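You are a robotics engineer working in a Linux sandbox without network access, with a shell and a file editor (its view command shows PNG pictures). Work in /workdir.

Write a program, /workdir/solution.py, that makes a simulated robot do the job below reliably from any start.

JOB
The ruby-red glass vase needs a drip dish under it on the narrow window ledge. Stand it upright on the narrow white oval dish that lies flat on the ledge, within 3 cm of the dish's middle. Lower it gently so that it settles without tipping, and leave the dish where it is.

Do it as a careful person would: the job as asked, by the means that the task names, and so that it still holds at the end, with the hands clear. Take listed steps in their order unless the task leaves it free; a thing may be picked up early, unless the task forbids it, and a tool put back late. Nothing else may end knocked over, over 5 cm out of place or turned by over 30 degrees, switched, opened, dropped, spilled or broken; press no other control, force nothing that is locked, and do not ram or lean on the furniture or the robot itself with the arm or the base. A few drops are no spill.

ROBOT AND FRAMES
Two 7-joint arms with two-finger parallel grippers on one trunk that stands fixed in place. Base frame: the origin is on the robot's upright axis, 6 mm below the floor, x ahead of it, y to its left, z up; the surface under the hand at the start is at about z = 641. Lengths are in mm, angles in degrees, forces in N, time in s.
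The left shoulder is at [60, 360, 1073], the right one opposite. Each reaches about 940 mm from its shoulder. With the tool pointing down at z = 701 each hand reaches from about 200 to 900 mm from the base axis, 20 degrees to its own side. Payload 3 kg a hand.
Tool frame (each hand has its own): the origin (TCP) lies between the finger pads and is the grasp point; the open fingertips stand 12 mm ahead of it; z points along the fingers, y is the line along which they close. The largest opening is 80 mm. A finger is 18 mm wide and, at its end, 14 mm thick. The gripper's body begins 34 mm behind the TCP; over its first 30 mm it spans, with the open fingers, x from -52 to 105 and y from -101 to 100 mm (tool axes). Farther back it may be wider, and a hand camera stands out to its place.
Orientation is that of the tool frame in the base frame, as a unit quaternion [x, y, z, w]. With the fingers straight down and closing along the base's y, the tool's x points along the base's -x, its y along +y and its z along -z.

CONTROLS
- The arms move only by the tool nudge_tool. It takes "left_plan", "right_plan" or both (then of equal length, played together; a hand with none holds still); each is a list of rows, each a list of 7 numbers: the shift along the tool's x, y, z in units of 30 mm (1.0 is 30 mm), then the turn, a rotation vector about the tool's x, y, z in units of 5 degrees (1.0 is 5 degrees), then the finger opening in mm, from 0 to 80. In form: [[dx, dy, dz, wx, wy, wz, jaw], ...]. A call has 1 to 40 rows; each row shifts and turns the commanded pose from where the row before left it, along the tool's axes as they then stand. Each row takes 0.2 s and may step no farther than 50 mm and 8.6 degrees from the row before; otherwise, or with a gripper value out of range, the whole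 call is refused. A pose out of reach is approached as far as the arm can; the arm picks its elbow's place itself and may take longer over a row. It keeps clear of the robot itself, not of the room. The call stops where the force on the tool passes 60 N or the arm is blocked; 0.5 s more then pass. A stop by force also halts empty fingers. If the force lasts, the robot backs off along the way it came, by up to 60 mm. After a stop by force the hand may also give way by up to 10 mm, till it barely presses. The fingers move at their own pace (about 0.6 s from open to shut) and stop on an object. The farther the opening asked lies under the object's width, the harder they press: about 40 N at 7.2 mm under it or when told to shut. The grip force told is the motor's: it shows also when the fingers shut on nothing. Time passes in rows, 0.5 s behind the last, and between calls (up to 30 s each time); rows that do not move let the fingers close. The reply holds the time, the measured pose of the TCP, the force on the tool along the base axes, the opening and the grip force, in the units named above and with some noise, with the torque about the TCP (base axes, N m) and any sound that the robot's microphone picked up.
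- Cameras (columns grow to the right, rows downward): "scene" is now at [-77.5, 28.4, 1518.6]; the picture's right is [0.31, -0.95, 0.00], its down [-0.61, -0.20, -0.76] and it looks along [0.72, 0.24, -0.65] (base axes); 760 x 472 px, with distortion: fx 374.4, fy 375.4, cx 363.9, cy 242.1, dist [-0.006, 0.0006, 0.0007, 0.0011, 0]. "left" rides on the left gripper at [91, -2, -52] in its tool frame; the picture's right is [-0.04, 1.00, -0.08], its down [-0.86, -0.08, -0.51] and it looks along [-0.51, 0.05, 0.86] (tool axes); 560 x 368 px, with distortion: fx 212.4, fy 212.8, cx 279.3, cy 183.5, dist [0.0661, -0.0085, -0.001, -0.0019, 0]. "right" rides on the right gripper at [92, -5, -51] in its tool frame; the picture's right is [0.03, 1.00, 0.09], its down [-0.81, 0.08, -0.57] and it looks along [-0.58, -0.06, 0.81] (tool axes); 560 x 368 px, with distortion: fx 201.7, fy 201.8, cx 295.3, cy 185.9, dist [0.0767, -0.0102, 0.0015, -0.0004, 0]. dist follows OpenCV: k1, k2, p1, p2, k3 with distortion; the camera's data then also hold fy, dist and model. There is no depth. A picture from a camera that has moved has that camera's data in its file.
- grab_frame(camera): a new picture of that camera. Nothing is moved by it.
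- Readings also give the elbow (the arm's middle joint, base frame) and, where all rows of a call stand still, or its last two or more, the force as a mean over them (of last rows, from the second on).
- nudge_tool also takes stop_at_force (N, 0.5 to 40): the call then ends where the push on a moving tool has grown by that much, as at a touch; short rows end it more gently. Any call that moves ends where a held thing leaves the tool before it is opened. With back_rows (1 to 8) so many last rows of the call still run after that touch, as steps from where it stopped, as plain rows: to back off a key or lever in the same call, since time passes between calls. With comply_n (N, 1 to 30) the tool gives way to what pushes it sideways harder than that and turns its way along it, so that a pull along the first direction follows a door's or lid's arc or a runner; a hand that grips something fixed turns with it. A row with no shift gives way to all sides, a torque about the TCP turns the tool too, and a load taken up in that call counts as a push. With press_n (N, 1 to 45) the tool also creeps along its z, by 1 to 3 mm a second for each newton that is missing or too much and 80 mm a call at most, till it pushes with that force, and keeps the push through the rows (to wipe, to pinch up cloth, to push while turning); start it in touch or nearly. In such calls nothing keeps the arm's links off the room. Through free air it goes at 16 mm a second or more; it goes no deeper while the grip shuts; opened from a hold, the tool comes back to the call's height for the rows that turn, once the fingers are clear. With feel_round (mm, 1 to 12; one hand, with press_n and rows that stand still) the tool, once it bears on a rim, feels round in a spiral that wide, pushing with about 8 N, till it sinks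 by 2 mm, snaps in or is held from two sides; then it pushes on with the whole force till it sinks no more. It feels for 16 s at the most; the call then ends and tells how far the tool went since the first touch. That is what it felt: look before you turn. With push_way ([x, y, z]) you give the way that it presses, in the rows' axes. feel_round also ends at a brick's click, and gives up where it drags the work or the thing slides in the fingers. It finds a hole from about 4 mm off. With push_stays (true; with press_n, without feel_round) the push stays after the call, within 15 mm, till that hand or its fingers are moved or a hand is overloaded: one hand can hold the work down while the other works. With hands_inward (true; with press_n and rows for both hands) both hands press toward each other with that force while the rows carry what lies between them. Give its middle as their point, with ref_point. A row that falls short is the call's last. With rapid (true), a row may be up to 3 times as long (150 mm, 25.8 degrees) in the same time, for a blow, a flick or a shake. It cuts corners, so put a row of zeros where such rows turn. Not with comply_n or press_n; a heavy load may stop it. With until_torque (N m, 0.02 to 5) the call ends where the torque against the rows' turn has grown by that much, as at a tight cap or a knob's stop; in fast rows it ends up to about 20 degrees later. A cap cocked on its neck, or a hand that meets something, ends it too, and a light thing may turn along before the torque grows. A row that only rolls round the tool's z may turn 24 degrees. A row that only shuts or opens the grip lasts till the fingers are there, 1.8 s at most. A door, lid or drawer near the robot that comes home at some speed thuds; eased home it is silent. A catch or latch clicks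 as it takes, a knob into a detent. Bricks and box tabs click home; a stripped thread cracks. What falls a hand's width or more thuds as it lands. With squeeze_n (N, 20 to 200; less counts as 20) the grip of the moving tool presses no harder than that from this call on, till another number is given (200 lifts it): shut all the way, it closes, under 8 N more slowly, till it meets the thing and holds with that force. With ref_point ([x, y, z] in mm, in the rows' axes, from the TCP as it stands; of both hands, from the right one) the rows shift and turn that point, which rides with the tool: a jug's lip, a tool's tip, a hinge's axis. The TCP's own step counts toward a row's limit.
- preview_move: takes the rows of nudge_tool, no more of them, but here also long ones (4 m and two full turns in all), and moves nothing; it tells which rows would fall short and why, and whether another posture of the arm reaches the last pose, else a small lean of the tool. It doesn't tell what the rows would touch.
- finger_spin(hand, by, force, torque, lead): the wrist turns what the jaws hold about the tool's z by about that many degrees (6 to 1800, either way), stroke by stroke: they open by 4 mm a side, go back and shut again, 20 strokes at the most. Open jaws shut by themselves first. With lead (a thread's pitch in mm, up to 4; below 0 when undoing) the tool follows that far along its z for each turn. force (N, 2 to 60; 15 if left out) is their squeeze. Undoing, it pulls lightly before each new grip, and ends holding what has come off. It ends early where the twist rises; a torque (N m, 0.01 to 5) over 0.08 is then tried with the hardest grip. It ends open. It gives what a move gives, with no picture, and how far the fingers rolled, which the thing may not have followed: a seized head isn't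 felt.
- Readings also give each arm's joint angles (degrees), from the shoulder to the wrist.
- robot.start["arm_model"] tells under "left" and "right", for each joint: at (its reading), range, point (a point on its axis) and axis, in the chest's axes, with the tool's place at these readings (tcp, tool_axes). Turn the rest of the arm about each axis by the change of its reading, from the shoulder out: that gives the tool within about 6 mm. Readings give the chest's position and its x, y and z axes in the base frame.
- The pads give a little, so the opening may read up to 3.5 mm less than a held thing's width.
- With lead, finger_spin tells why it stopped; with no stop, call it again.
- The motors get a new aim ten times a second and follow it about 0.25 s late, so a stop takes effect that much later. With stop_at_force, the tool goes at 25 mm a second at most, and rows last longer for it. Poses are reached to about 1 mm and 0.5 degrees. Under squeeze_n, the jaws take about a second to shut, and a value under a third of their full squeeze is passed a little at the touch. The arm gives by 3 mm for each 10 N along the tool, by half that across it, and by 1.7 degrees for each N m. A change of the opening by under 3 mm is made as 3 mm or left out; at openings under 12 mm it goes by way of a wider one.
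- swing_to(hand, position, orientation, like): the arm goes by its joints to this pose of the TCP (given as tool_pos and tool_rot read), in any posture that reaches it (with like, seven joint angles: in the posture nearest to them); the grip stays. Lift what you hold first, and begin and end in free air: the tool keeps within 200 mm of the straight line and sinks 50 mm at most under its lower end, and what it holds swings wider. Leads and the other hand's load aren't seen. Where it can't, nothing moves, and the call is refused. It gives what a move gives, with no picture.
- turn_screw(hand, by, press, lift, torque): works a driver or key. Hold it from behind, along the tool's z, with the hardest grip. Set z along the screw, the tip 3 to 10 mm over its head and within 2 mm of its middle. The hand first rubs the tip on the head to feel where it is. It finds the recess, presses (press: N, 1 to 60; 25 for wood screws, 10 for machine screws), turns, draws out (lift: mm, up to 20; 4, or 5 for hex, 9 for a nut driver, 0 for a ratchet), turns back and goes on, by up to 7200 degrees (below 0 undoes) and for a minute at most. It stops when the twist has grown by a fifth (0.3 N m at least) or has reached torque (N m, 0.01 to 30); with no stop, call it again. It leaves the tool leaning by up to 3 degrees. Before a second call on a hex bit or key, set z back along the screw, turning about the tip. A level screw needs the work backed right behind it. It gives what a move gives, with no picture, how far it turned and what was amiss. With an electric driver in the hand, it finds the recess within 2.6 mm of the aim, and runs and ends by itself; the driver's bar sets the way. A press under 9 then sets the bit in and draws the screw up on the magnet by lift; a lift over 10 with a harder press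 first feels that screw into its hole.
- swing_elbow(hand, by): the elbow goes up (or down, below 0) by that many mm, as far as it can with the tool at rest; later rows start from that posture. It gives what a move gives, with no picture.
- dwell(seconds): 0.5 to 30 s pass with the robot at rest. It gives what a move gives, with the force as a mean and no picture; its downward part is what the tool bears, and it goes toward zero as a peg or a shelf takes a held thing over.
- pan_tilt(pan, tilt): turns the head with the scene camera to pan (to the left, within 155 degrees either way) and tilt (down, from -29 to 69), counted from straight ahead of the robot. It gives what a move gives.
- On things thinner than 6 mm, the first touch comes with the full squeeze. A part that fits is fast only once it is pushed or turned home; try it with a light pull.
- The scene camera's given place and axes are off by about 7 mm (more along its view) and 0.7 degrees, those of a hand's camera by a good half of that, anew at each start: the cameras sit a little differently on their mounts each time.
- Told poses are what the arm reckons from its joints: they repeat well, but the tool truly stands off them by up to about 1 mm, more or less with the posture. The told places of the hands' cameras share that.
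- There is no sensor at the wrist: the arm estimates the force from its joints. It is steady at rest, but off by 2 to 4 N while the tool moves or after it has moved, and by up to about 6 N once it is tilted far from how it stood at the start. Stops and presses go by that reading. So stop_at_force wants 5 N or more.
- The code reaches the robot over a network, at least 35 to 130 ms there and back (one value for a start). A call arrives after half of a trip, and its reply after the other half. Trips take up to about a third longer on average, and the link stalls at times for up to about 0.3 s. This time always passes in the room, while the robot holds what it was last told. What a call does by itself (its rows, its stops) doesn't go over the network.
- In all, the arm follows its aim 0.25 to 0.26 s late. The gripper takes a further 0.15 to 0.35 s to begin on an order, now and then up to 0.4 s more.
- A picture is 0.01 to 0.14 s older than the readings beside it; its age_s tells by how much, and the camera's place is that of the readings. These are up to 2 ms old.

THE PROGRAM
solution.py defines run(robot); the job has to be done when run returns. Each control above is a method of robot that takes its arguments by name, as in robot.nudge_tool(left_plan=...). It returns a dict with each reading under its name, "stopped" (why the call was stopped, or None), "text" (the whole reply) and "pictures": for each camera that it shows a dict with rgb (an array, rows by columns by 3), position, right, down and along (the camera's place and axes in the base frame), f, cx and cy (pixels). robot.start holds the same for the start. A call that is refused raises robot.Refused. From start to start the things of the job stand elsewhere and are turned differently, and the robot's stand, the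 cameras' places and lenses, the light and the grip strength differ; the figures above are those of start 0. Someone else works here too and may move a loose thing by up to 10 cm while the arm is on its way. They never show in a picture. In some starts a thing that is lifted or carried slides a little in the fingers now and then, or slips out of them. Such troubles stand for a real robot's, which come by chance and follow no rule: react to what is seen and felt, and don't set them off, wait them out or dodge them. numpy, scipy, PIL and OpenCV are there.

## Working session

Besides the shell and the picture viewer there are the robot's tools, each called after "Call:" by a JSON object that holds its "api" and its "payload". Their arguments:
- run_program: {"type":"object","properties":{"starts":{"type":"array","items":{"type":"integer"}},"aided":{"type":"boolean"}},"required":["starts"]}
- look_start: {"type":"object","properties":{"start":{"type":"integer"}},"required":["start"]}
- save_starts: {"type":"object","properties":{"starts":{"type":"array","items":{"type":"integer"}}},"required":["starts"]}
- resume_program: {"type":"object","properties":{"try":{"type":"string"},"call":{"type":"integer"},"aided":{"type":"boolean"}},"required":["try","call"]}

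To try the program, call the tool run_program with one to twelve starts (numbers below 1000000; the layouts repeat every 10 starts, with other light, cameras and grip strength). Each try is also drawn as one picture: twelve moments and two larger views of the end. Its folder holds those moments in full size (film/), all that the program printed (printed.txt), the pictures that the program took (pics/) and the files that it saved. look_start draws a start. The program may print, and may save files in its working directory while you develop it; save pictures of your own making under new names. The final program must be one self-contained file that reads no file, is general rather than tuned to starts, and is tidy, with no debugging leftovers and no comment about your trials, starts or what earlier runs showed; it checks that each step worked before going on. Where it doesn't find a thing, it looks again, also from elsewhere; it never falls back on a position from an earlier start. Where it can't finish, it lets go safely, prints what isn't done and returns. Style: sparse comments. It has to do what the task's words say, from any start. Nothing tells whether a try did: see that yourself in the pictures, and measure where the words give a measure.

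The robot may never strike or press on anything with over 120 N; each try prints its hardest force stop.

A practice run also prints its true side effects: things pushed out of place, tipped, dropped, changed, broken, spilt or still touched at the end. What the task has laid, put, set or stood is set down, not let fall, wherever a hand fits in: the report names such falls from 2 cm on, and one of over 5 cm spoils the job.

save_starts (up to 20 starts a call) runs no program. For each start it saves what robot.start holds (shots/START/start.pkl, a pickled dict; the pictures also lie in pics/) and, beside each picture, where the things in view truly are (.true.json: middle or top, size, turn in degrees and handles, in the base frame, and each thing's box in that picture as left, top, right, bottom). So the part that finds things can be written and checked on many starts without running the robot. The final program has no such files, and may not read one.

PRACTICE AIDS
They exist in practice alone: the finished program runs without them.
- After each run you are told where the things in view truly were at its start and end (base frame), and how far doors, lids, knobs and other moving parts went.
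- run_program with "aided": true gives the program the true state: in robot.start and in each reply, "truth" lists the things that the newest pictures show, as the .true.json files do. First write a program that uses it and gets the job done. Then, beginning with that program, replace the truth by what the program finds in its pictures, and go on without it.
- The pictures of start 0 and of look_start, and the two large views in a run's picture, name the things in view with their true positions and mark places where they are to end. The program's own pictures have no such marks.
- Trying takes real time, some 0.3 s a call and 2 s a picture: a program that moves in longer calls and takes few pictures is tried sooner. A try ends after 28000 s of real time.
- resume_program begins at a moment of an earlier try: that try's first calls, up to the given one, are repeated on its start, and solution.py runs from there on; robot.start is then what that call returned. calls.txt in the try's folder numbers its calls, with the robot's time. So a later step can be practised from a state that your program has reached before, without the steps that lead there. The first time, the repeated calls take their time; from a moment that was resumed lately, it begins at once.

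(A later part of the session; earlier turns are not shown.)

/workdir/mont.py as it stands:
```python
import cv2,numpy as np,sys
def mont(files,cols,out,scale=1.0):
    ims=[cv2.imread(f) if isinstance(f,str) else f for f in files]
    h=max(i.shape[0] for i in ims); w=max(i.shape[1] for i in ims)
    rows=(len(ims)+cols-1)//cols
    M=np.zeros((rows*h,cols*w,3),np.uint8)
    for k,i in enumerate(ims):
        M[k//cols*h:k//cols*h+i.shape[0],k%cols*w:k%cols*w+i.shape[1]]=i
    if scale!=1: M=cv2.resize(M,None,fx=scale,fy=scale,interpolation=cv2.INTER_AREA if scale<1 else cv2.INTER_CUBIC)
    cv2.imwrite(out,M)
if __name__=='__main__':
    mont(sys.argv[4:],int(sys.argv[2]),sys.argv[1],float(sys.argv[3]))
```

```bash
cd /workdir && cat src/b_find.py
```

```text
# ---------------------------------------------------------------- fitting

MOUNT_PLAY = (3, 3, 6, 0.35, 0.35, 0.35)
RED_CORE = (0.9, 0.9, 1.0)  # the glass looks clear along the vase's outline
EDGE_BIAS = {"ruby": -0.44, "grey": 0.17, "dark": 0.0}  # pixels


def play(shift=0.0, rise=0.0, tilt=0.0, yaw=0.0, percent=0.0):
    """How far a fit may be expected to change a body."""
    return np.array([shift, shift, rise, tilt, tilt, yaw, percent], float)


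def fit(subjects, reaches=(6, 4, 2.5), calibrate=False):
    """Brings outlines onto picture edges. A subject is (body, play, views)."""
    mount = subjects[0][2][0].mount
    spread = np.concatenate([s[1] for s in subjects] + [np.multiply(MOUNT_PLAY, calibrate)])
    state, free = np.append(np.zeros(7 * len(subjects)), mount), spread > 0

    def bodies():
        return [s[0].changed(state[7 * i:7 * i + 7]) for i, s in enumerate(subjects)]

    def costs(values, matches):
        state[free] = values * spread[free]
        moved = bodies()
        foot_heights = [body.pose.at[2] for body, s in zip(moved, subjects) if s[1].any()]
        parts = [values, np.diff(foot_heights) / 0.3]
        for body, matched in zip(moved, matches):
            for edges in matched:
                miss = edges.misses(body, state[-6:]) + EDGE_BIAS[body.layer]
                parts.append(edges.weights * miss / (1 + miss ** 2) ** 0.35)
        return np.concatenate(parts)

    for reach in reaches:
        matches = [[match_edges(view, body, reach) for view in s[2]] for body, s in zip(bodies(), subjects)]
        solved = least_squares(costs, state[free] / spread[free], args=(matches,), method="lm", ftol=1e-4)
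        state[free] = solved.x * spread[free]
        mount[:] = state[-6:]
    return bodies()


def support(view, body):
    """The share of the outline that is in sight, and the share of that which lies on an edge."""
    edges = match_edges(view, body, 3)
    hits = (edges.weights > 0.2) & (np.abs(edges.misses(body) + EDGE_BIAS[body.layer]) < 1.4)
    return len(hits) / max(len(outline(view, body)[0]), 1), hits.sum() / max(len(hits), 1)


def pads_subject(view):
    return Body(pad_parts(view.gap), "dark", view.tool), play(), [view]


def calibrate_on_pads(views):
    trials = grid(np.arange(-10, 11), np.arange(-10, 11), np.arange(-18, 19, 2)).reshape(-1, 3)
    merit = np.zeros(len(trials))
    for view in views:
        pads = pads_subject(view)[0]
        points, normals = outline(view, pads, spacing=7)
        seen = view.project(pads.place(points) - (trials @ view.camera.axes.T)[:, None], np.zeros(6))
        contrast = sample(view.grey, seen + 3 * normals) - sample(view.grey, seen - 3 * normals)
        merit += contrast.clip(-0.3, 0.3).mean(1)
    views[0].mount[:] = np.append(trials[merit.argmax()], np.zeros(3))
    fit([pads_subject(view) for view in views], (4, 3), calibrate=True)


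# ---------------------------------------------------------------- finding things

def fit_vase(view, guess, leeway, blob):
    """The vase as it best covers the red blob, and the share that the two have in common."""
    free = view.unhidden("ruby") > 0
    steps = np.diag(leeway)[leeway > 0]

    def overlap(vase):
        shape = view.mask([vase.place(part * RED_CORE) for part in vase.parts]) & free
        return np.count_nonzero(shape & blob) / max(np.count_nonzero(shape | (blob & free)), 1)

    simplex = 0.6 * np.eye(len(steps) + 1, len(steps), -1)
    rough = minimize(lambda values: 0.003 * values @ values - overlap(guess.changed(values @ steps)), simplex[0],
                     method="Nelder-Mead", options=dict(initial_simplex=simplex, xatol=0.05, fatol=0.003))
    vase = guess.changed(rough.x @ steps)
    if overlap(vase) > 0.5:
        fits = [fit([(start, leeway, [view])])[0] for start in (vase, guess)]
        vase = max(fits, key=lambda body: support(view, body)[1] + overlap(body))
    return vase, overlap(vase)


def red_blobs(view, ledge, above):
    """Each red blob over the ledge, and where its middle lies if that is so far above the ledge."""
    for label in np.unique(view.blobs)[1:]:
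        blob = view.blobs == label
        middle = view.point_at(ndimage.center_of_mass(blob)[::-1], ledge.height + above)
        if ledge.holds(middle, margin=80):
            yield blob, middle


def find_vase(view, ledge, like):
    """Tries the vase standing first, then leaning, then lying."""
    best, best_hit = None, 0.45
    for tilt, above, count in ((0, 70, 1), (15, 75, 6), (90, 38, 12)):
        for (blob, middle), turn in product(red_blobs(view, ledge, above), ring(tilt, 0, count)):
            vase, overlap = fit_vase(view, like.posed(Pose(middle, turned(turn)).backed(70)), play(25), blob)
            if overlap > 0.5:
                vase, overlap = fit_vase(view, vase, play(10, 5 + ledge.doubt, 8, tilt / 8), blob)
            seen, hit = support(view, vase)
            if overlap > 0.7 and seen > 0.5 and hit > best_hit and ledge.holds(vase.pose.at):
                best, best_hit = vase, hit
        if best_hit > 0.72:
            break
    return best


def refit_vase(view, guess, leeway):
    labels = np.unique(view.blobs[view.mask(guess.placed_parts())])
    vase, overlap = fit_vase(view, guess, leeway, np.isin(view.blobs, labels[labels > 0]))
    return vase if overlap > 0.7 else None


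def fit_dish(view, guess, ledge, in_sight):
    if support(view, guess)[0] < in_sight:
        return None
    dish, = fit([(guess, play(10, ledge.doubt, yaw=6), [view])])
    seen, hit = support(view, dish)
    return dish if seen > in_sight and hit > 0.7 else None


def dish_guesses(view, ledge, like, count=3, step=2.0):
    """The best matches of the dish's rim in a top view of the ledge."""
    rim = like.parts[0] * like.scale
    feet = grid(np.arange(330, 900, step), np.arange(-500, 650, step), [ledge.height])[:, :, 0]
    pixels = view.project(feet + rim[0] * UP)
    grey = cv2.GaussianBlur(sample(view.grey, pixels), (0, 0), 1.0)
    usable = cv2.erode(sample(view.unhidden(), pixels), np.ones((7, 7), np.uint8))
    slope = np.array(np.gradient(grey))
    slope *= usable * (grey > 0.3) / (np.hypot(*slope) + 0.015)
    inward = unit(np.cross(UP, np.roll(rim, -1, 0) - np.roll(rim, 1, 0)))
    yaws, half = np.arange(0, 180, 5), int(120 / step)
    merits = []
    for turn in turned(np.outer(yaws, UP)):
        stencil = np.zeros((2, 2 * half + 1, 2 * half + 1), np.float32)
        cells = np.round(rim @ turn.T / step).astype(int) + half
        stencil[:, cells[:, 0], cells[:, 1]] = (turn @ inward.T)[:2]
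        merits.append(sum(cv2.filter2D(s, -1, k, borderType=cv2.BORDER_CONSTANT) for s, k in zip(slope, stencil)))
    merit, best_yaw = np.max(merits, 0) * ledge.holds(feet), yaws[np.argmax(merits, 0)]
    for _ in range(count):
        cell = np.unravel_index(merit.argmax(), merit.shape)
        yield like.posed(level(feet[cell], best_yaw[cell]))
        merit[np.linalg.norm(feet - feet[cell], axis=-1) < 20] = 0


def find_dish(view, ledge, like):
    fits = (fit_dish(view, guess, ledge, 0.55) for guess in dish_guesses(view, ledge, like))
    return next(filter(None, fits), None)


def find_corner(views, dish):
    """Finds the seam along the ledge, then the step from white paint to wall at the ledge's left end."""
    depths, ends = np.arange(30 - RECESS_DEPTH, 20), np.arange(40, 650, 2.0)

    def seam_merits(yaw):
        points = level(dish.pose.at, yaw).place(grid(depths, np.arange(-450, 200, 6), [0])[:, :, 0])
        return np.mean([(sample(view.seams, view.project(points)) / 0.15).clip(0, 1).mean(1) for view in views], 0)

    def warming(view, across, beyond):
        sides = [view.project(seam.place(grid(across, ends + beyond + d, [0])[:, :, 0])) for d in (-14, 14)]
        before, after = (ndimage.uniform_filter1d(np.median(sample(view.warmth, p), 0), 13) for p in sides)
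        shown = np.min([sample(view.unhidden(), p) for p in sides], (0, 1))
        return (after - before) * ndimage.minimum_filter1d(shown, 15)

    yaw = max(np.arange(-25, 25.1, 0.5), key=lambda a: seam_merits(a).max())
    seam = level(dish.pose.at, yaw) @ level([depths[seam_merits(yaw).argmax()], 0, 0])
    at_horn = np.mean([warming(view, np.arange(-30, -8, 4), NOSING + 5) for view in views], 0)
    at_side = np.mean([warming(view, np.arange(10, 150, 8), 0) for view in views], 0)
    merit = np.sqrt(at_horn.clip(0) * at_side.clip(0))
    if seam_merits(yaw).max() < 0.3 or merit.max() < 0.015:
        return None
    return seam @ level([0, ends[merit.argmax()], 0])


def evidence(views, layers, points):
    """The mean of the layers over each row of points; a row that is hardly seen counts for less."""
    total, count = 0.0, 0.0
    for view, layer in zip(views, layers):
        pixels = view.project(points)
        shown = sample(view.unhidden(), pixels)
        total, count = total + (shown * sample(layer, pixels)).sum(-1), count + shown.sum(-1)
    return total / np.maximum(count, 1.5 * points.shape[-2])


def find_candlestick(views, corner):
    darkness = [((0.4 - view.grey) / 0.2).clip(0, 1) for view in views]
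    feet = corner.place(grid(np.arange(-NOSING, RECESS_DEPTH, 5), np.arange(-950, -30, 5), [0]).reshape(-1, 3))
    stem = np.vstack([ring(9 if height > 10 else 24, height, 6) for height in range(5, 210, 25)])
    merit = evidence(views, darkness, feet[:, None] + stem)
    if merit.max() < 0.6:
        return []
    foot = feet[merit > 0.97 * merit.max()].mean(0)
    return [(*foot + height * UP, 34) for height in range(10, 260, 15)]


def find_show_plate(views, corner):
    """The plate on its easel is found by the dark ring on it."""
    lines = [cv2.GaussianBlur((view.seams / 0.2).clip(0, 1) * (view.warmth > 0), (0, 0), 1.0) for view in views]
    feet = corner.place(grid(np.arange(30, RECESS_DEPTH, 4), np.arange(-950, -90, 4), [0]).reshape(-1, 3))
    stands = [Pose(92 * UP, corner.axes @ turned(yaw * UP) @ turned([0, -76, 0])) for yaw in range(-24, 25, 8)]
    merit = np.array([evidence(views, lines, feet[:, None] + stand.place(ring(75, 0, 32)))
                      - evidence(views, lines, feet[:, None] + stand.place(ring(58, 0, 16))) for stand in stands])
    if merit.max() < 0.25:
        return []
    stand, foot = np.unravel_index(merit.argmax(), merit.shape)
    disc = np.vstack([ring(radius, 0, radius // 2) for radius in (80, 60, 40, 20)])
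    return [(*point + feet[foot], 12) for point in stands[stand].place(disc)]
```

```bash
cd /workdir && cat src/c_plan.py
```

```text
# ---------------------------------------------------------------- room for the arm

def balls(xs, ys, zs, radius):
    return [(x, y, z, radius) for x, y, z in product(xs, ys, zs)]


HAND = np.array(balls([0], [-47, 47], [3, -12], 11) + balls([0], [-55, 55], [-26], 14)
                + balls([-10, 10], np.linspace(-93, 93, 15), [-42, -58, -75, -92], 9)
                + balls([-42], [-25, 0, 25], [-54, -72], 11)
                + balls([0], [-88], [-110], 14)
                + balls([55, 88], [0], [-56], 27)
                + balls([0], [0], range(-115, -270, -25), 48), float)


def grip(lean, heading=0.0):
    """The tool's pose in the vase's frame, with the pads on the neck and the palm off the lip."""
    return Pose((NECK_HEIGHT + 0.2 * lean) * UP, attitude(lean, heading)).backed(3)


class Arm:
    """Foresees the left arm's posture."""

    def __init__(self, start):
        model = start["arm_model"]["left"]
        chest = Pose(np.array(start["chest position"]), np.array(start["chest axes"]).T)
        self.rest, self.limits = np.array(model["at"]), np.array(model["range"]).T
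        self.points, self.axes = chest.place(model["point"]), np.array(model["axis"]) @ chest.axes.T
        self.tool = chest @ Pose(np.array(model["tcp"]), np.array(model["tool_axes"]).T)

    def posture(self, angles):
        carried, points, axes = Pose(np.zeros(3), np.eye(3)), [], []
        for point, axis, turn in zip(self.points, self.axes, turned(self.axes * (angles - self.rest)[:, None])):
            points.append(carried.place(point))
            axes.append(carried.axes @ axis)
            carried = carried @ Pose(point - turn @ point, turn)
        return np.array(points), np.array(axes), carried @ self.tool

    def reach(self, angles, goal):
        for _ in range(60):
            points, axes, tool = self.posture(angles)
            miss = np.append((goal.at - tool.at) / 300, np.radians(turn_of(goal.axes @ tool.axes.T)))
            if np.linalg.norm(miss) < 0.003:
                return angles
            rates = np.vstack([np.cross(axes, tool.at - points).T / 300, axes.T])
            step = miss * min(1, 0.12 / np.linalg.norm(miss))
            change = rates.T @ np.linalg.solve(rates @ rates.T + 1e-4 * np.eye(6), step)
            angles = np.clip(angles + np.degrees(change), *self.limits)
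        return None

    def balls(self, angles):
        points, axes, tool = self.posture(angles)
        wrist, to_elbow = points[5], unit(points[3] - points[5])
        links = [(*wrist + up * to_elbow - out * axes[5], radius) for up, out, radius
                 in ((0, 0, 55), (0, 75, 52), (70, 65, 50), (140, 40, 55), (220, 0, 62), (390, 0, 80))]
        return np.vstack([np.column_stack([tool.place(HAND[:, :3]), HAND[:, 3]]), links])
```

```bash
cd /workdir && cat src/d_job.py
```

```text
# ---------------------------------------------------------------- the job

LOOKOUTS = ((390, 230, -15), (390, 60, 15), (390, -120, -5), (390, -270, 0),
            (330, 300, 5), (330, 130, -20), (410, -40, 20), (330, -200, 20))  # x, y, heading
TRAVEL_HEIGHT = 315
STANDOFFS = (175, 110, 55, 0)
LOW_CARRY, HIGH_CARRY = 14, 28
AMPLE_ROOM = 28.0
ATTEMPTS = 10


class Setback(Exception):
    pass


@dataclass
class Sighting:
    body: Body
    views: list


class Track:
    """A thing as last seen, and each place where it stood with the views that showed it there."""

    def __init__(self, parts, layer):
        self.body, self.sightings = Body(parts, layer, None), []

    @property
    def pose(self):
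        return self.body.pose

    def note(self, view, body, within):
        self.body = body
        same = next((s for s in self.sightings if s.body.pose.distance_to(body.pose) < within), None)
        if same is None:
            same = Sighting(body, [])
            self.sightings.append(same)
        same.views = sorted(same.views + [view], key=lambda v: v.camera.distance_to(body.pose))[:10]
        return same

    def confirmed(self):
        return [s for s in self.sightings if len(s.views) > 1 and s.body.pose.upright]


class Job:
    def __init__(self, robot):
        self.robot, self.reading, self.arm = robot, robot.start, Arm(robot.start)
        self.mount, self.pad_views = np.zeros(6), []
        self.ledge = Ledge(LEDGE_HEIGHT, doubt=8)
        self.vase, self.dish = Track(vase_parts(), "ruby"), Track(dish_parts(), "grey")
        self.dish_inspected = False
        self.jaw, self.lean = 80, None
        self.hold = None  # the vase in the tool's frame, while it is held
        self.refuge = None  # the tool's last pose over a spot where the vase can stand

    # Moving

    def tool(self, hand="left"):
        return Pose(np.array(self.reading[f"{hand}_tool_pos"], float),
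                    Rotation.from_quat(self.reading[f"{hand}_tool_rot"]).as_matrix())

    def grips_neck(self):
        gap, force = self.reading["left_finger_gap"], self.reading["left_gripper_force"]
        return abs(gap - NECK_WIDTH * self.vase.body.scale) < 6 and force > 4

    def push(self, goal, step=30.0, turn=6.0, hand="left", **options):
        """Goes straight toward the goal; tells why it was stopped, if it was."""
        poses = [self.tool(hand)] + self.tool(hand).steps_to(goal, step, turn)
        changes = [before.inverse() @ after for before, after in zip(poses, poses[1:])]
        rows = [np.r_[change.at / 30, turn_of(change.axes) / 5, self.jaw].tolist() for change in changes]
        for first in range(0, len(rows), 40):
            self.reading = self.robot.nudge_tool(**{f"{hand}_plan": rows[first:first + 40]}, **options)
            stopped = self.reading["stopped"]
            if self.hold and not self.grips_neck():
                self.hold = None
                raise Setback("the vase slipped out of the fingers")
            if stopped:
                return stopped
        return None

    def move(self, goal, hand="left", **options):
        stopped = self.push(goal, hand=hand, **options)
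        if stopped or self.tool(hand).distance_to(goal) > 12 or self.tool(hand).angle_to(goal) > 4:
            raise Setback(stopped or f"the {hand} hand fell short")

    def set_jaw(self, opening):
        self.jaw = float(opening)
        self.reading = self.robot.nudge_tool(left_plan=[[0, 0, 0, 0, 0, 0, self.jaw]] * 2)

    def raised(self, pose):
        return pose.shifted(max(self.ledge.height + TRAVEL_HEIGHT - pose.at[2], 0) * UP)

    def travel(self, goal):
        """Goes over the ornaments, and round by the room where the recess is too tight."""
        route, corner = [self.raised(self.tool()), self.raised(goal)], self.ledge.corner
        if corner and self.room_at(route[0].steps_to(route[1], 40, 10)) < 10:
            route[1:1] = [pose.shifted(-max(corner.local(pose.at)[0] + 150, 0) * corner.axes[:, 0]) for pose in route]
        for pose in route + [goal]:
            if self.tool().distance_to(pose) > 5 or self.tool().angle_to(pose) > 2:
                self.move(pose)

    # Planning

    def room_at(self, poses):
        angles, room = np.array(self.reading["left_joint angles"]), AMPLE_ROOM
        for pose in poses:
            angles = self.arm.reach(angles, pose)
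            if angles is None:
                return -np.inf
            room = min(room, self.ledge.clearance(self.arm.balls(angles)))
        return room

    def best_grip(self, vase, lean):
        """The roomiest tool pose at a vase with that pose, and its merit."""
        frame = Pose(vase.at, vase.tipping() @ self.ledge.corner.axes)
        easy = self.ledge.corner @ grip(8)
        best, best_merit = None, -np.inf
        for tool in sorted((frame @ grip(lean, heading) for heading in range(-180, 180, 9)), key=easy.angle_to):
            effort = 0.12 * easy.angle_to(tool)
            if easy.angle_to(tool) > 110 or AMPLE_ROOM - effort < best_merit:
                break
            room = self.room_at([tool.backed(by) for by in STANDOFFS])
            if room > 0 and room - effort > best_merit:
                best, best_merit = tool, room - effort
        return best, best_merit

    def plan_grip(self):
        """Chooses one lean of the hand that suits both the taking and the setting down."""
        best, best_merit = None, -np.inf
        for lean in (8, 14, 20, 27, 35, 48):
            tool, taking = self.best_grip(self.vase.pose, lean)
            setting = self.best_grip(self.seat(), lean)[1]
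            merit = min(taking, setting) + 0.3 * max(taking, setting) - 0.2 * lean
            if merit > best_merit:
                best, best_merit, self.lean = tool, merit, lean
        if best is None:
            raise Setback("there is no room for the hand")
        return best

    def seat(self):
        return level(self.dish.body.place(DISH_FLOOR * UP))

    def beyond_rim(self, foot):
        rim = self.dish.body.placed_parts()[0][:, :2].astype(np.float32)
        return -cv2.pointPolygonTest(rim, (float(foot[0]), float(foot[1])), True)

    def carrying(self, spot, above, like):
        """The tool pose, headed like the given one, that holds the vase upright so far above the ledge."""
        vase = like @ self.hold
        return Pose(np.append(spot[:2], self.ledge.height + above), vase.tipping().T @ vase.axes) @ self.hold.inverse()

    # Looking

    def look(self):
        picture = self.robot.grab_frame(camera="left")["pictures"]["left"]
        return View(picture, self.tool(), self.reading["left_finger_gap"], self.mount)

    def look_from(self, x, y, heading):
        self.travel(Pose(np.array([x, y, self.ledge.height + TRAVEL_HEIGHT]), attitude(3, heading)))
        return self.look()

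    def see_vase(self, view):
        vase, doubt = find_vase(view, self.ledge, self.vase.body), self.ledge.doubt
        if vase is None:
            return False
        off_dish = self.beyond_rim(vase.pose.at) if self.dish.pose else np.inf
        if vase.pose.tilt < (12 if off_dish > VASE_RADIUS + 5 else 2.5 + doubt):
            foot = np.append(vase.pose.at[:2], self.ledge.height + DISH_FLOOR * (off_dish < 0))
            vase = refit_vase(view, vase.posed(level(foot)), play(10, doubt)) or vase
        self.vase.note(view, vase, 4 + 2 * doubt)
        return True

    def see_dish(self, view):
        known, doubt = self.dish.body, self.ledge.doubt
        dish = (known.pose and fit_dish(view, known, self.ledge, 0.35)) or find_dish(view, self.ledge, known)
        if dish is None:
            return False
        sighting = self.dish.note(view, dish, 4 + 2 * doubt)
        self.dish.body, = fit([(dish, play(10, doubt, yaw=6), sighting.views)], (3,))
        return True

    def search(self, see, name):
        if not see(self.look()) and not any(see(self.look_from(*spot)) for spot in LOOKOUTS):
            raise Setback(f"the {name} is nowhere to be seen")

    def adjust(self):
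        """Fits the camera's mount, the ledge's height and the things to all views from before the first grasp."""
        if self.refuge:
            return
        seen = [(track, sighting) for track in (self.dish, self.vase) for sighting in track.confirmed()]
        subjects = [(s.body, play(10, 10, yaw=5 * (track is self.dish), percent=1), s.views) for track, s in seen]
        bodies = fit(subjects + [pads_subject(view) for view in self.pad_views], (7, 4, 2.5), calibrate=True)
        for (track, sighting), body in zip(seen, bodies):
            sighting.body = body
            if self.ledge.doubt or track.pose.distance_to(body.pose) < 6:
                track.body = body
        self.ledge.height, self.ledge.doubt = bodies[0].pose.at[2], 0.0

    def check_hold(self, view):
        vase = refit_vase(view, self.vase.body.posed(view.tool @ self.hold), play(4, 8, 4))
        if vase is None:
            raise Setback("the vase doesn't show between the fingers")
        self.hold = view.tool.inverse() @ vase.pose
        return vase.pose

    def check_dish(self, view):
        seen, hit = support(view, self.dish.body)
        if not self.see_dish(view) and seen > 0.25 and hit < 0.4:
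            self.dish_inspected = False
            raise Setback("the dish isn't where it was")

    def check_result(self):
        self.search(self.see_dish, "dish")
        self.search(self.see_vase, "vase")
        if not self.vase.pose.upright or self.vase.pose.distance_to(self.seat()) > 20:
            raise Setback("the vase doesn't stand upright in the dish's middle")

    # Steps

    def park_right_hand(self):
        lifted = self.raised(self.tool("right")).shifted([-20, 0, 50])
        for spot in (lifted.at, np.array([350, -600, lifted.at[2]])):
            self.move(Pose(spot, lifted.axes), hand="right")

    def survey(self):
        self.pad_views = [self.look_from(*spot) for spot in LOOKOUTS[:3]]
        calibrate_on_pads(self.pad_views)
        views = []
        for view in chain(self.pad_views, (self.look_from(*spot) for spot in LOOKOUTS[3:])):
            views.append(view)
            self.see_dish(view)
            self.see_vase(view)
            if len(views) > 3 and self.vase.confirmed() and self.dish.confirmed():
                self.adjust()
                corner = self.ledge.corner = find_corner(views, self.dish.body)
                if corner:
                    self.ledge.ornaments = find_candlestick(views, corner) + find_show_plate(views, corner)
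                    return
        raise Setback("the vase, the dish and the ledge were not all found")

    def inspect_dish(self):
        tool = self.best_grip(self.seat().shifted(70 * UP), 8)[0]
        if tool and self.room_at([tool]) > 10:
            self.travel(tool.backed(100))
            self.see_dish(self.look())
            self.move(tool, step=10, stop_at_force=10)
        self.search(self.see_dish, "dish")
        self.adjust()
        self.back_off()
        self.dish_inspected = True

    def approach(self):
        """Comes down in stages, with a look at the vase before each."""
        tool, planned = self.plan_grip(), self.vase.pose
        self.travel(tool.backed(STANDOFFS[0]))
        for stage, standoff in enumerate(STANDOFFS[1:] + (0,)):
            if not self.see_vase(self.look()):
                raise Setback("the vase is out of sight")
            if stage == 2:
                self.adjust()
            shift = self.vase.pose.place(NECK_HEIGHT * UP) - planned.place(NECK_HEIGHT * UP)
            if np.linalg.norm(shift) > 7 or self.vase.pose.distance_to(planned) > 12:
                raise Setback("the vase isn't where it was")
            self.move(tool.shifted(shift).backed(standoff), step=10, stop_at_force=10)

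    def pick_up(self):
        self.set_jaw(NECK_WIDTH * self.vase.body.scale - 11)
        if not self.grips_neck():
            raise Setback("the fingers missed the vase's neck")
        self.refuge, self.hold = self.tool(), self.tool().inverse() @ self.vase.pose
        self.move(self.tool().shifted(LOW_CARRY * UP), step=4)

    def carry(self):
        """Carries the vase low and in legs, short ones across the dish's rim, and looks after each."""
        for _ in range(30):
            view = self.look()
            vase, tool = self.check_hold(view), self.tool()
            self.check_dish(view)
            clearance = self.beyond_rim(vase.at) - VASE_RADIUS
            if clearance > 3:
                self.refuge = tool
                if vase.local(tool.at)[2] > grip(self.lean).at[2] + 8:
                    raise Setback("the vase has slid in the fingers")
            way = (self.seat().at - vase.at) * (1, 1, 0)
            if np.linalg.norm(way) < 3 and vase.tilt < 3:
                return
            setting = self.best_grip(self.seat(), self.lean)[0]
            if setting is None:
                raise Setback("there is no room for the hand at the dish")
            low = clearance > 20 and vase.tilt < 5
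            height, leg = (LOW_CARRY, min(clearance - 10, 80)) if low else (HIGH_CARRY, 20)
            if vase.at[2] < self.ledge.height + height - 3:
                self.move(tool.shifted((self.ledge.height + height - vase.at[2]) * UP), step=4)
            share = leg / max(np.linalg.norm(way), leg)
            goals = [self.carrying(vase.at + share * way, height, tool.toward(setting, turn))
                     for turn in (share, share ** 3, share ** 0.3)]
            goal = max(goals, key=lambda g: min(self.room_at(self.tool().steps_to(g, 30, 8)), 15))
            self.move(goal, step=10, turn=3, stop_at_force=12)
        raise Setback("the vase doesn't come to rest over the dish")

    def set_down(self):
        seat = self.seat()
        for above, step in ((HIGH_CARRY - 4, 2.0), (DISH_FLOOR + 6, 1.5), (DISH_FLOOR - 9, 0.6)):
            touched = self.push(self.carrying(seat.at, above, self.tool()), step=step, stop_at_force=6)
            vase = self.check_hold(self.look())
            if touched:
                break
        if not touched or vase.distance_to(seat) > 8 or vase.tilt > 5:
            raise Setback("the vase hasn't settled in the dish")
        self.hold = None

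    def put_back(self):
        spot, vase = (self.refuge @ self.hold).at, self.tool() @ self.hold
        if np.linalg.norm((spot - vase.at)[:2]) > 5 and self.beyond_rim(vase.at) < VASE_RADIUS + 3:
            self.push(self.carrying(vase.at, HIGH_CARRY + 4, self.tool()), step=4)
            self.push(self.carrying(spot, HIGH_CARRY + 4, self.refuge), step=10, turn=3, stop_at_force=12)
        self.push(self.carrying((self.tool() @ self.hold).at, -10, self.tool()), step=0.8, stop_at_force=6)
        self.hold = None

    def back_off(self):
        rise = self.ledge.height + NECK_HEIGHT + STANDOFFS[1] - self.tool().at[2]
        if rise > 5:
            self.push(self.tool().backed(rise), step=10, stop_at_force=15)

    def let_go(self):
        if self.hold:
            with suppress(Setback):
                self.put_back()
        if self.jaw < 80:
            self.set_jaw(80)
        self.back_off()

    def attempt(self):
        if self.tool("right").at[1] > -550:
            self.park_right_hand()
        if self.ledge.corner:
            self.let_go()
            self.search(self.see_vase, "vase")
        else:
            self.survey()
        if not self.dish_inspected:
            self.inspect_dish()
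        self.approach()
        self.pick_up()
        self.carry()
        self.set_down()
        self.let_go()
        self.check_result()

    def retire(self):
        self.let_go()
        x, y, heading = LOOKOUTS[1]
        self.travel(self.raised(Pose(np.array([x, y, 0.0]), attitude(3, heading))))


def run(robot):
    job = Job(robot)
    outcome = "Not done: the vase does not stand on the dish."
    for _ in range(ATTEMPTS):
        try:
            job.attempt()
        except (Setback, robot.Refused) as setback:
            print(f"Setback: {setback}.")
        else:
            outcome = f"Done: the vase stands {job.vase.pose.distance_to(job.seat()):.0f} mm from the dish's middle."
            break
    try:
        job.retire()
    except (Setback, robot.Refused) as setback:
        print(f"The hand is not fully drawn back: {setback}.")
    print(outcome)
```

```bash
cd /workdir && cat debug_tail.py && cat inject.py && cat lib.py && cat t8.py && ls runs | tail -20
```

```text
import pickle as _pk, sys as _sys, traceback as _tb
class _Spy:
    def __init__(s, r): s.r=r; s.start=r.start; s.Refused=r.Refused; s.log=[]; s.lines=[]; s.last=r.start; s.job=None
    def where(s):
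        f=_sys._getframe(2); n=[]
        while f:
            if isinstance(f.f_locals.get('self'),Job): s.job=f.f_locals['self']; n.append(f.f_code.co_name)
            f=f.f_back
        return '/'.join(x for x in n[::-1] if x not in('attempt','push','move','look'))
    def state(s):
        j=s.job
        if not j: return
        f=lambda p:None if p is None else (np.round(p.at,1).tolist(),round(float(p.tilt),1))
        t=f'      est vase {f(j.vase.body.pose)} dish {f(j.dish.body.pose)} held {f(j.hold and j.tool()@j.hold)} lean {j.lean} z {j.ledge.height:.1f}'
        if t!=getattr(s,'prev',None): s.lines.append(t); s.prev=t
    def nudge_tool(s, **k):
        w=s.where(); s.state(); r=s.last=s.r.nudge_tool(**k)
        s.lines.append(f"{r['t']} {w} {r['left_tool_pos']} F{r['left_wrist_force']} gap {r['left_finger_gap']} {r['left_gripper_force']} q{np.round(r['left_joint angles']).astype(int).tolist()} {r['stopped']}")
        return r
    def grab_frame(s, camera):
        w=s.where(); s.state(); r=s.r.grab_frame(camera=camera)
        s.log.append(dict(tag=w,cam=camera,pic=r['pictures'][camera],truth=r.get('truth'),state={k:v for k,v in s.last.items() if k not in('pictures','truth')}))
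        s.lines.append(f'  #{len(s.log)-1} look {w} '+str([(o['name'][:4],o['centre'],o['tilt'],o['foot_top_z'][0]) for o in r.get('truth') or [] if o['name'] in('ruby vase','sandwich dish')]))
        return r
    def __getattr__(s,n): return getattr(s.r,n)
_run=run
def run(robot):
    spy=_Spy(robot)
    try: _run(spy)
    except Exception: print(_tb.format_exc()[-900:])
    finally:
        spy.state(); j=spy.job
        _pk.dump(spy.log,open('log.pkl','wb')); open('log.txt','w').write('\n'.join(spy.lines)+'\n'); _pk.dump(robot.start,open('start.pkl','wb'))
        c=j.ledge.corner
        _pk.dump(dict(mount=j.mount,z=j.ledge.height,corner=c and (c.at,c.axes),orn=j.ledge.ornaments),open('job.pkl','wb'))


_LAY={(606,-26):0,(579,-192):1,(627,34):2,(549,15):3,(704,-51):4,(643,-125):5,(558,55):6,(595,-172):7,(553,-141):8,(637,-243):9}
_SC=SCENARIOS
_Job=Job
class Job(_Job):
    def __init__(s,robot):
        super().__init__(robot)
        c=[o['centre'] for o in robot.start['truth'] if o['name']=='ruby vase'][0]
        s.sc=_SC.get(_LAY[min(_LAY,key=lambda k:np.hypot(k[0]-c[0],k[1]-c[1]))]); print('scenario',s.sc)
    def move(s,goal,hand='left',**o):
        if s.sc and s.sc[0] in('blip','drop') and s.hold and o.get('stop_at_force')==12:
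            v=(s.tool()@s.hold).at; g=(goal@s.hold).at; d0,d1=(np.linalg.norm((p-s.seat().at)[:2]) for p in (v,g))
            if d1<s.sc[1]:
                kind,d=s.sc; s.sc=None
                super().move(s.tool().toward(goal,(d0-d)/(d0-d1)),**o)
                u=s.tool().axes.T@unit(g-v)*(5 if kind=='blip' else 0)/30
                if kind=='blip': s.reading=s.robot.nudge_tool(left_plan=[[*map(float,u),0,0,0,j] for j in (s.jaw,70,70,s.jaw,s.jaw)],stop_at_force=12)
                else: s.set_jaw(80)
                s.push(s.tool()); return
        super().move(goal,hand,**o)
    def carry(s):
        if s.sc and s.sc[0]=='spot':
            _,x,y=s.sc; s.sc=None; spot=level(s.ledge.corner.place([x,y,0]))
            t,m=s.best_grip(spot,s.lean); print('spot merit',m)
            if t:
                s.move(s.carrying(s.ledge.corner.place([55,max(y,-560)+80,0]),14,s.tool()),step=10,turn=3,stop_at_force=11)
                s.move(s.carrying(s.ledge.corner.place([55,max(y,-560)+80,0]),14,t),step=10,turn=3,stop_at_force=11)
                s.move(s.carrying(spot.at,14,t),step=10,turn=3,stop_at_force=11)
            s.retire(); raise Setback('test spot')
        if s.sc and s.sc[0]=='tip':
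            _,x,y,a=s.sc; s.sc=None; spot=s.ledge.corner.place([x,y,0])
            s.move(s.carrying(spot,14,s.tool()),step=10,turn=3,stop_at_force=11)
            v=s.tool()@s.hold
            s.move(Pose(spot+26*UP,turned(a*s.ledge.corner.axes[:,0])@v.axes)@s.hold.inverse(),step=10,turn=3,stop_at_force=11)
            s.hold=None; s.set_jaw(80); s.push(s.tool().backed(60),step=5); s.retire(); raise Setback('test tip')
        super().carry()
import glob,pickle,types,sys,time
S=types.ModuleType('S'); sys.modules['S']=S
S.DEBUG=[]
open('/tmp/S.py','w').write(''.join(open(f).read() for f in sorted(glob.glob('/workdir/src/*.py'))))
exec(compile(open('/tmp/S.py').read(),'/tmp/S.py','exec'),S.__dict__)
from S import *
from mont import mont
np.set_printoptions(precision=2,suppress=True,linewidth=220)
def views(run):
    L=pickle.load(open(f'runs/{run}/log.pkl','rb')); m=np.zeros(6); out=[]
    for e in L:
        if e['cam']!='left': continue
        st=e['state']; v=View(e['pic'],Pose(np.array(st['left_tool_pos']),Rotation.from_quat(st['left_tool_rot']).as_matrix()),st['left_finger_gap'],m)
        v.tag=e['tag']; v.T={o['name']:o for o in e['truth'] or []}; v.state=st; out.append(v)
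    return out
def bodies(v):
    a,d=v.T['ruby vase'],v.T['sandwich dish']
    za=(a['centre'][2]+sum(a['foot_top_z']))/3-67.6; zd=(d['centre'][2]+sum(d['foot_top_z']))/3-10.1
    return Body(vase_parts(),'ruby',level([*a['centre'][:2],za])),Body(dish_parts(),'grey',level([*d['centre'][:2],zd],d['yaw']))
def draw(v,bs,k=2,gamma=1,pts=None):
    im=cv2.resize((255*(np.asarray(v.picture['rgb'])[...,::-1]/255)**gamma).astype(np.uint8),None,fx=k,fy=k,interpolation=cv2.INTER_CUBIC)
    for b in bs:
        if b is None: continue
        for p in v.project(b.place(outline(v,b)[0])): cv2.circle(im,tuple(((p+.5)*k).astype(int)),1,(0,255,0),-1)
    if pts is not None:
        for p in v.project(pts): cv2.circle(im,tuple(((p+.5)*k).astype(int)),1,(255,120,0),-1)
    return im
from lib import *
class R: pass
def job_of(r):
    VS=views(r); rb=R(); rb.start=pickle.load(open(f'runs/{r}/start.pkl','rb')); J=pickle.load(open(f'runs/{r}/job.pkl','rb'))
    j=Job(rb); j.mount=VS[0].mount; j.mount[:]=J['mount']; j.ledge=Ledge(J['z'],0,Pose(*J['corner']),J['orn']); j.reading=VS[4].state
    j.vase.body,j.dish.body=bodies(VS[1]); return j,VS
if __name__=='__main__':
  for s in map(int,sys.argv[1:]):
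    j,VS=job_of(f'005_start{s}'); a=j.vase.body; c=j.ledge.corner; p0=c.local(a.pose.at)
    T={}; [T.update(v.T) for v in VS]
    print(s,p0,len(j.ledge.ornaments),'candle err',(np.array(j.ledge.ornaments[0][:2])-T['carved candlestick']['centre'][:2]))
    for x in (120,95,70,45,20,-5):
        row=[]
        for dy in (0,-25,-50,-75,-100):
            p=c.place([x,p0[1]+dy,0]); j.vase.body=a.posed(level(p))
            if np.hypot(x-p0[0],dy)>105: row.append('     .      '); continue
            gap=j.ledge.clearance(np.array([(*p+h*UP,38) for h in (45,80)]))
            if gap<0: row.append('     x      '); continue
            try:
                t=j.plan_grip(); hd=round(np.degrees(np.arctan2(*(c.axes.T@t.axes[:,1])[:2]*(-1,1))))
                row.append('L%2d h%3d r%2d'%(j.lean,hd,j.room_at([t.backed(b) for b in STANDOFFS])))
            except Setback: row.append('    NONE    ')
        print('  ',f'{x:4d}',' | '.join(row))
005_start36
005_start37
005_start38
005_start39
006_start20
006_start30
006_start35
006_start41
006_start49
006_start7
007_start50
007_start51
007_start52
007_start53
007_start54
007_start55
007_start56
007_start57
007_start58
007_start59
```

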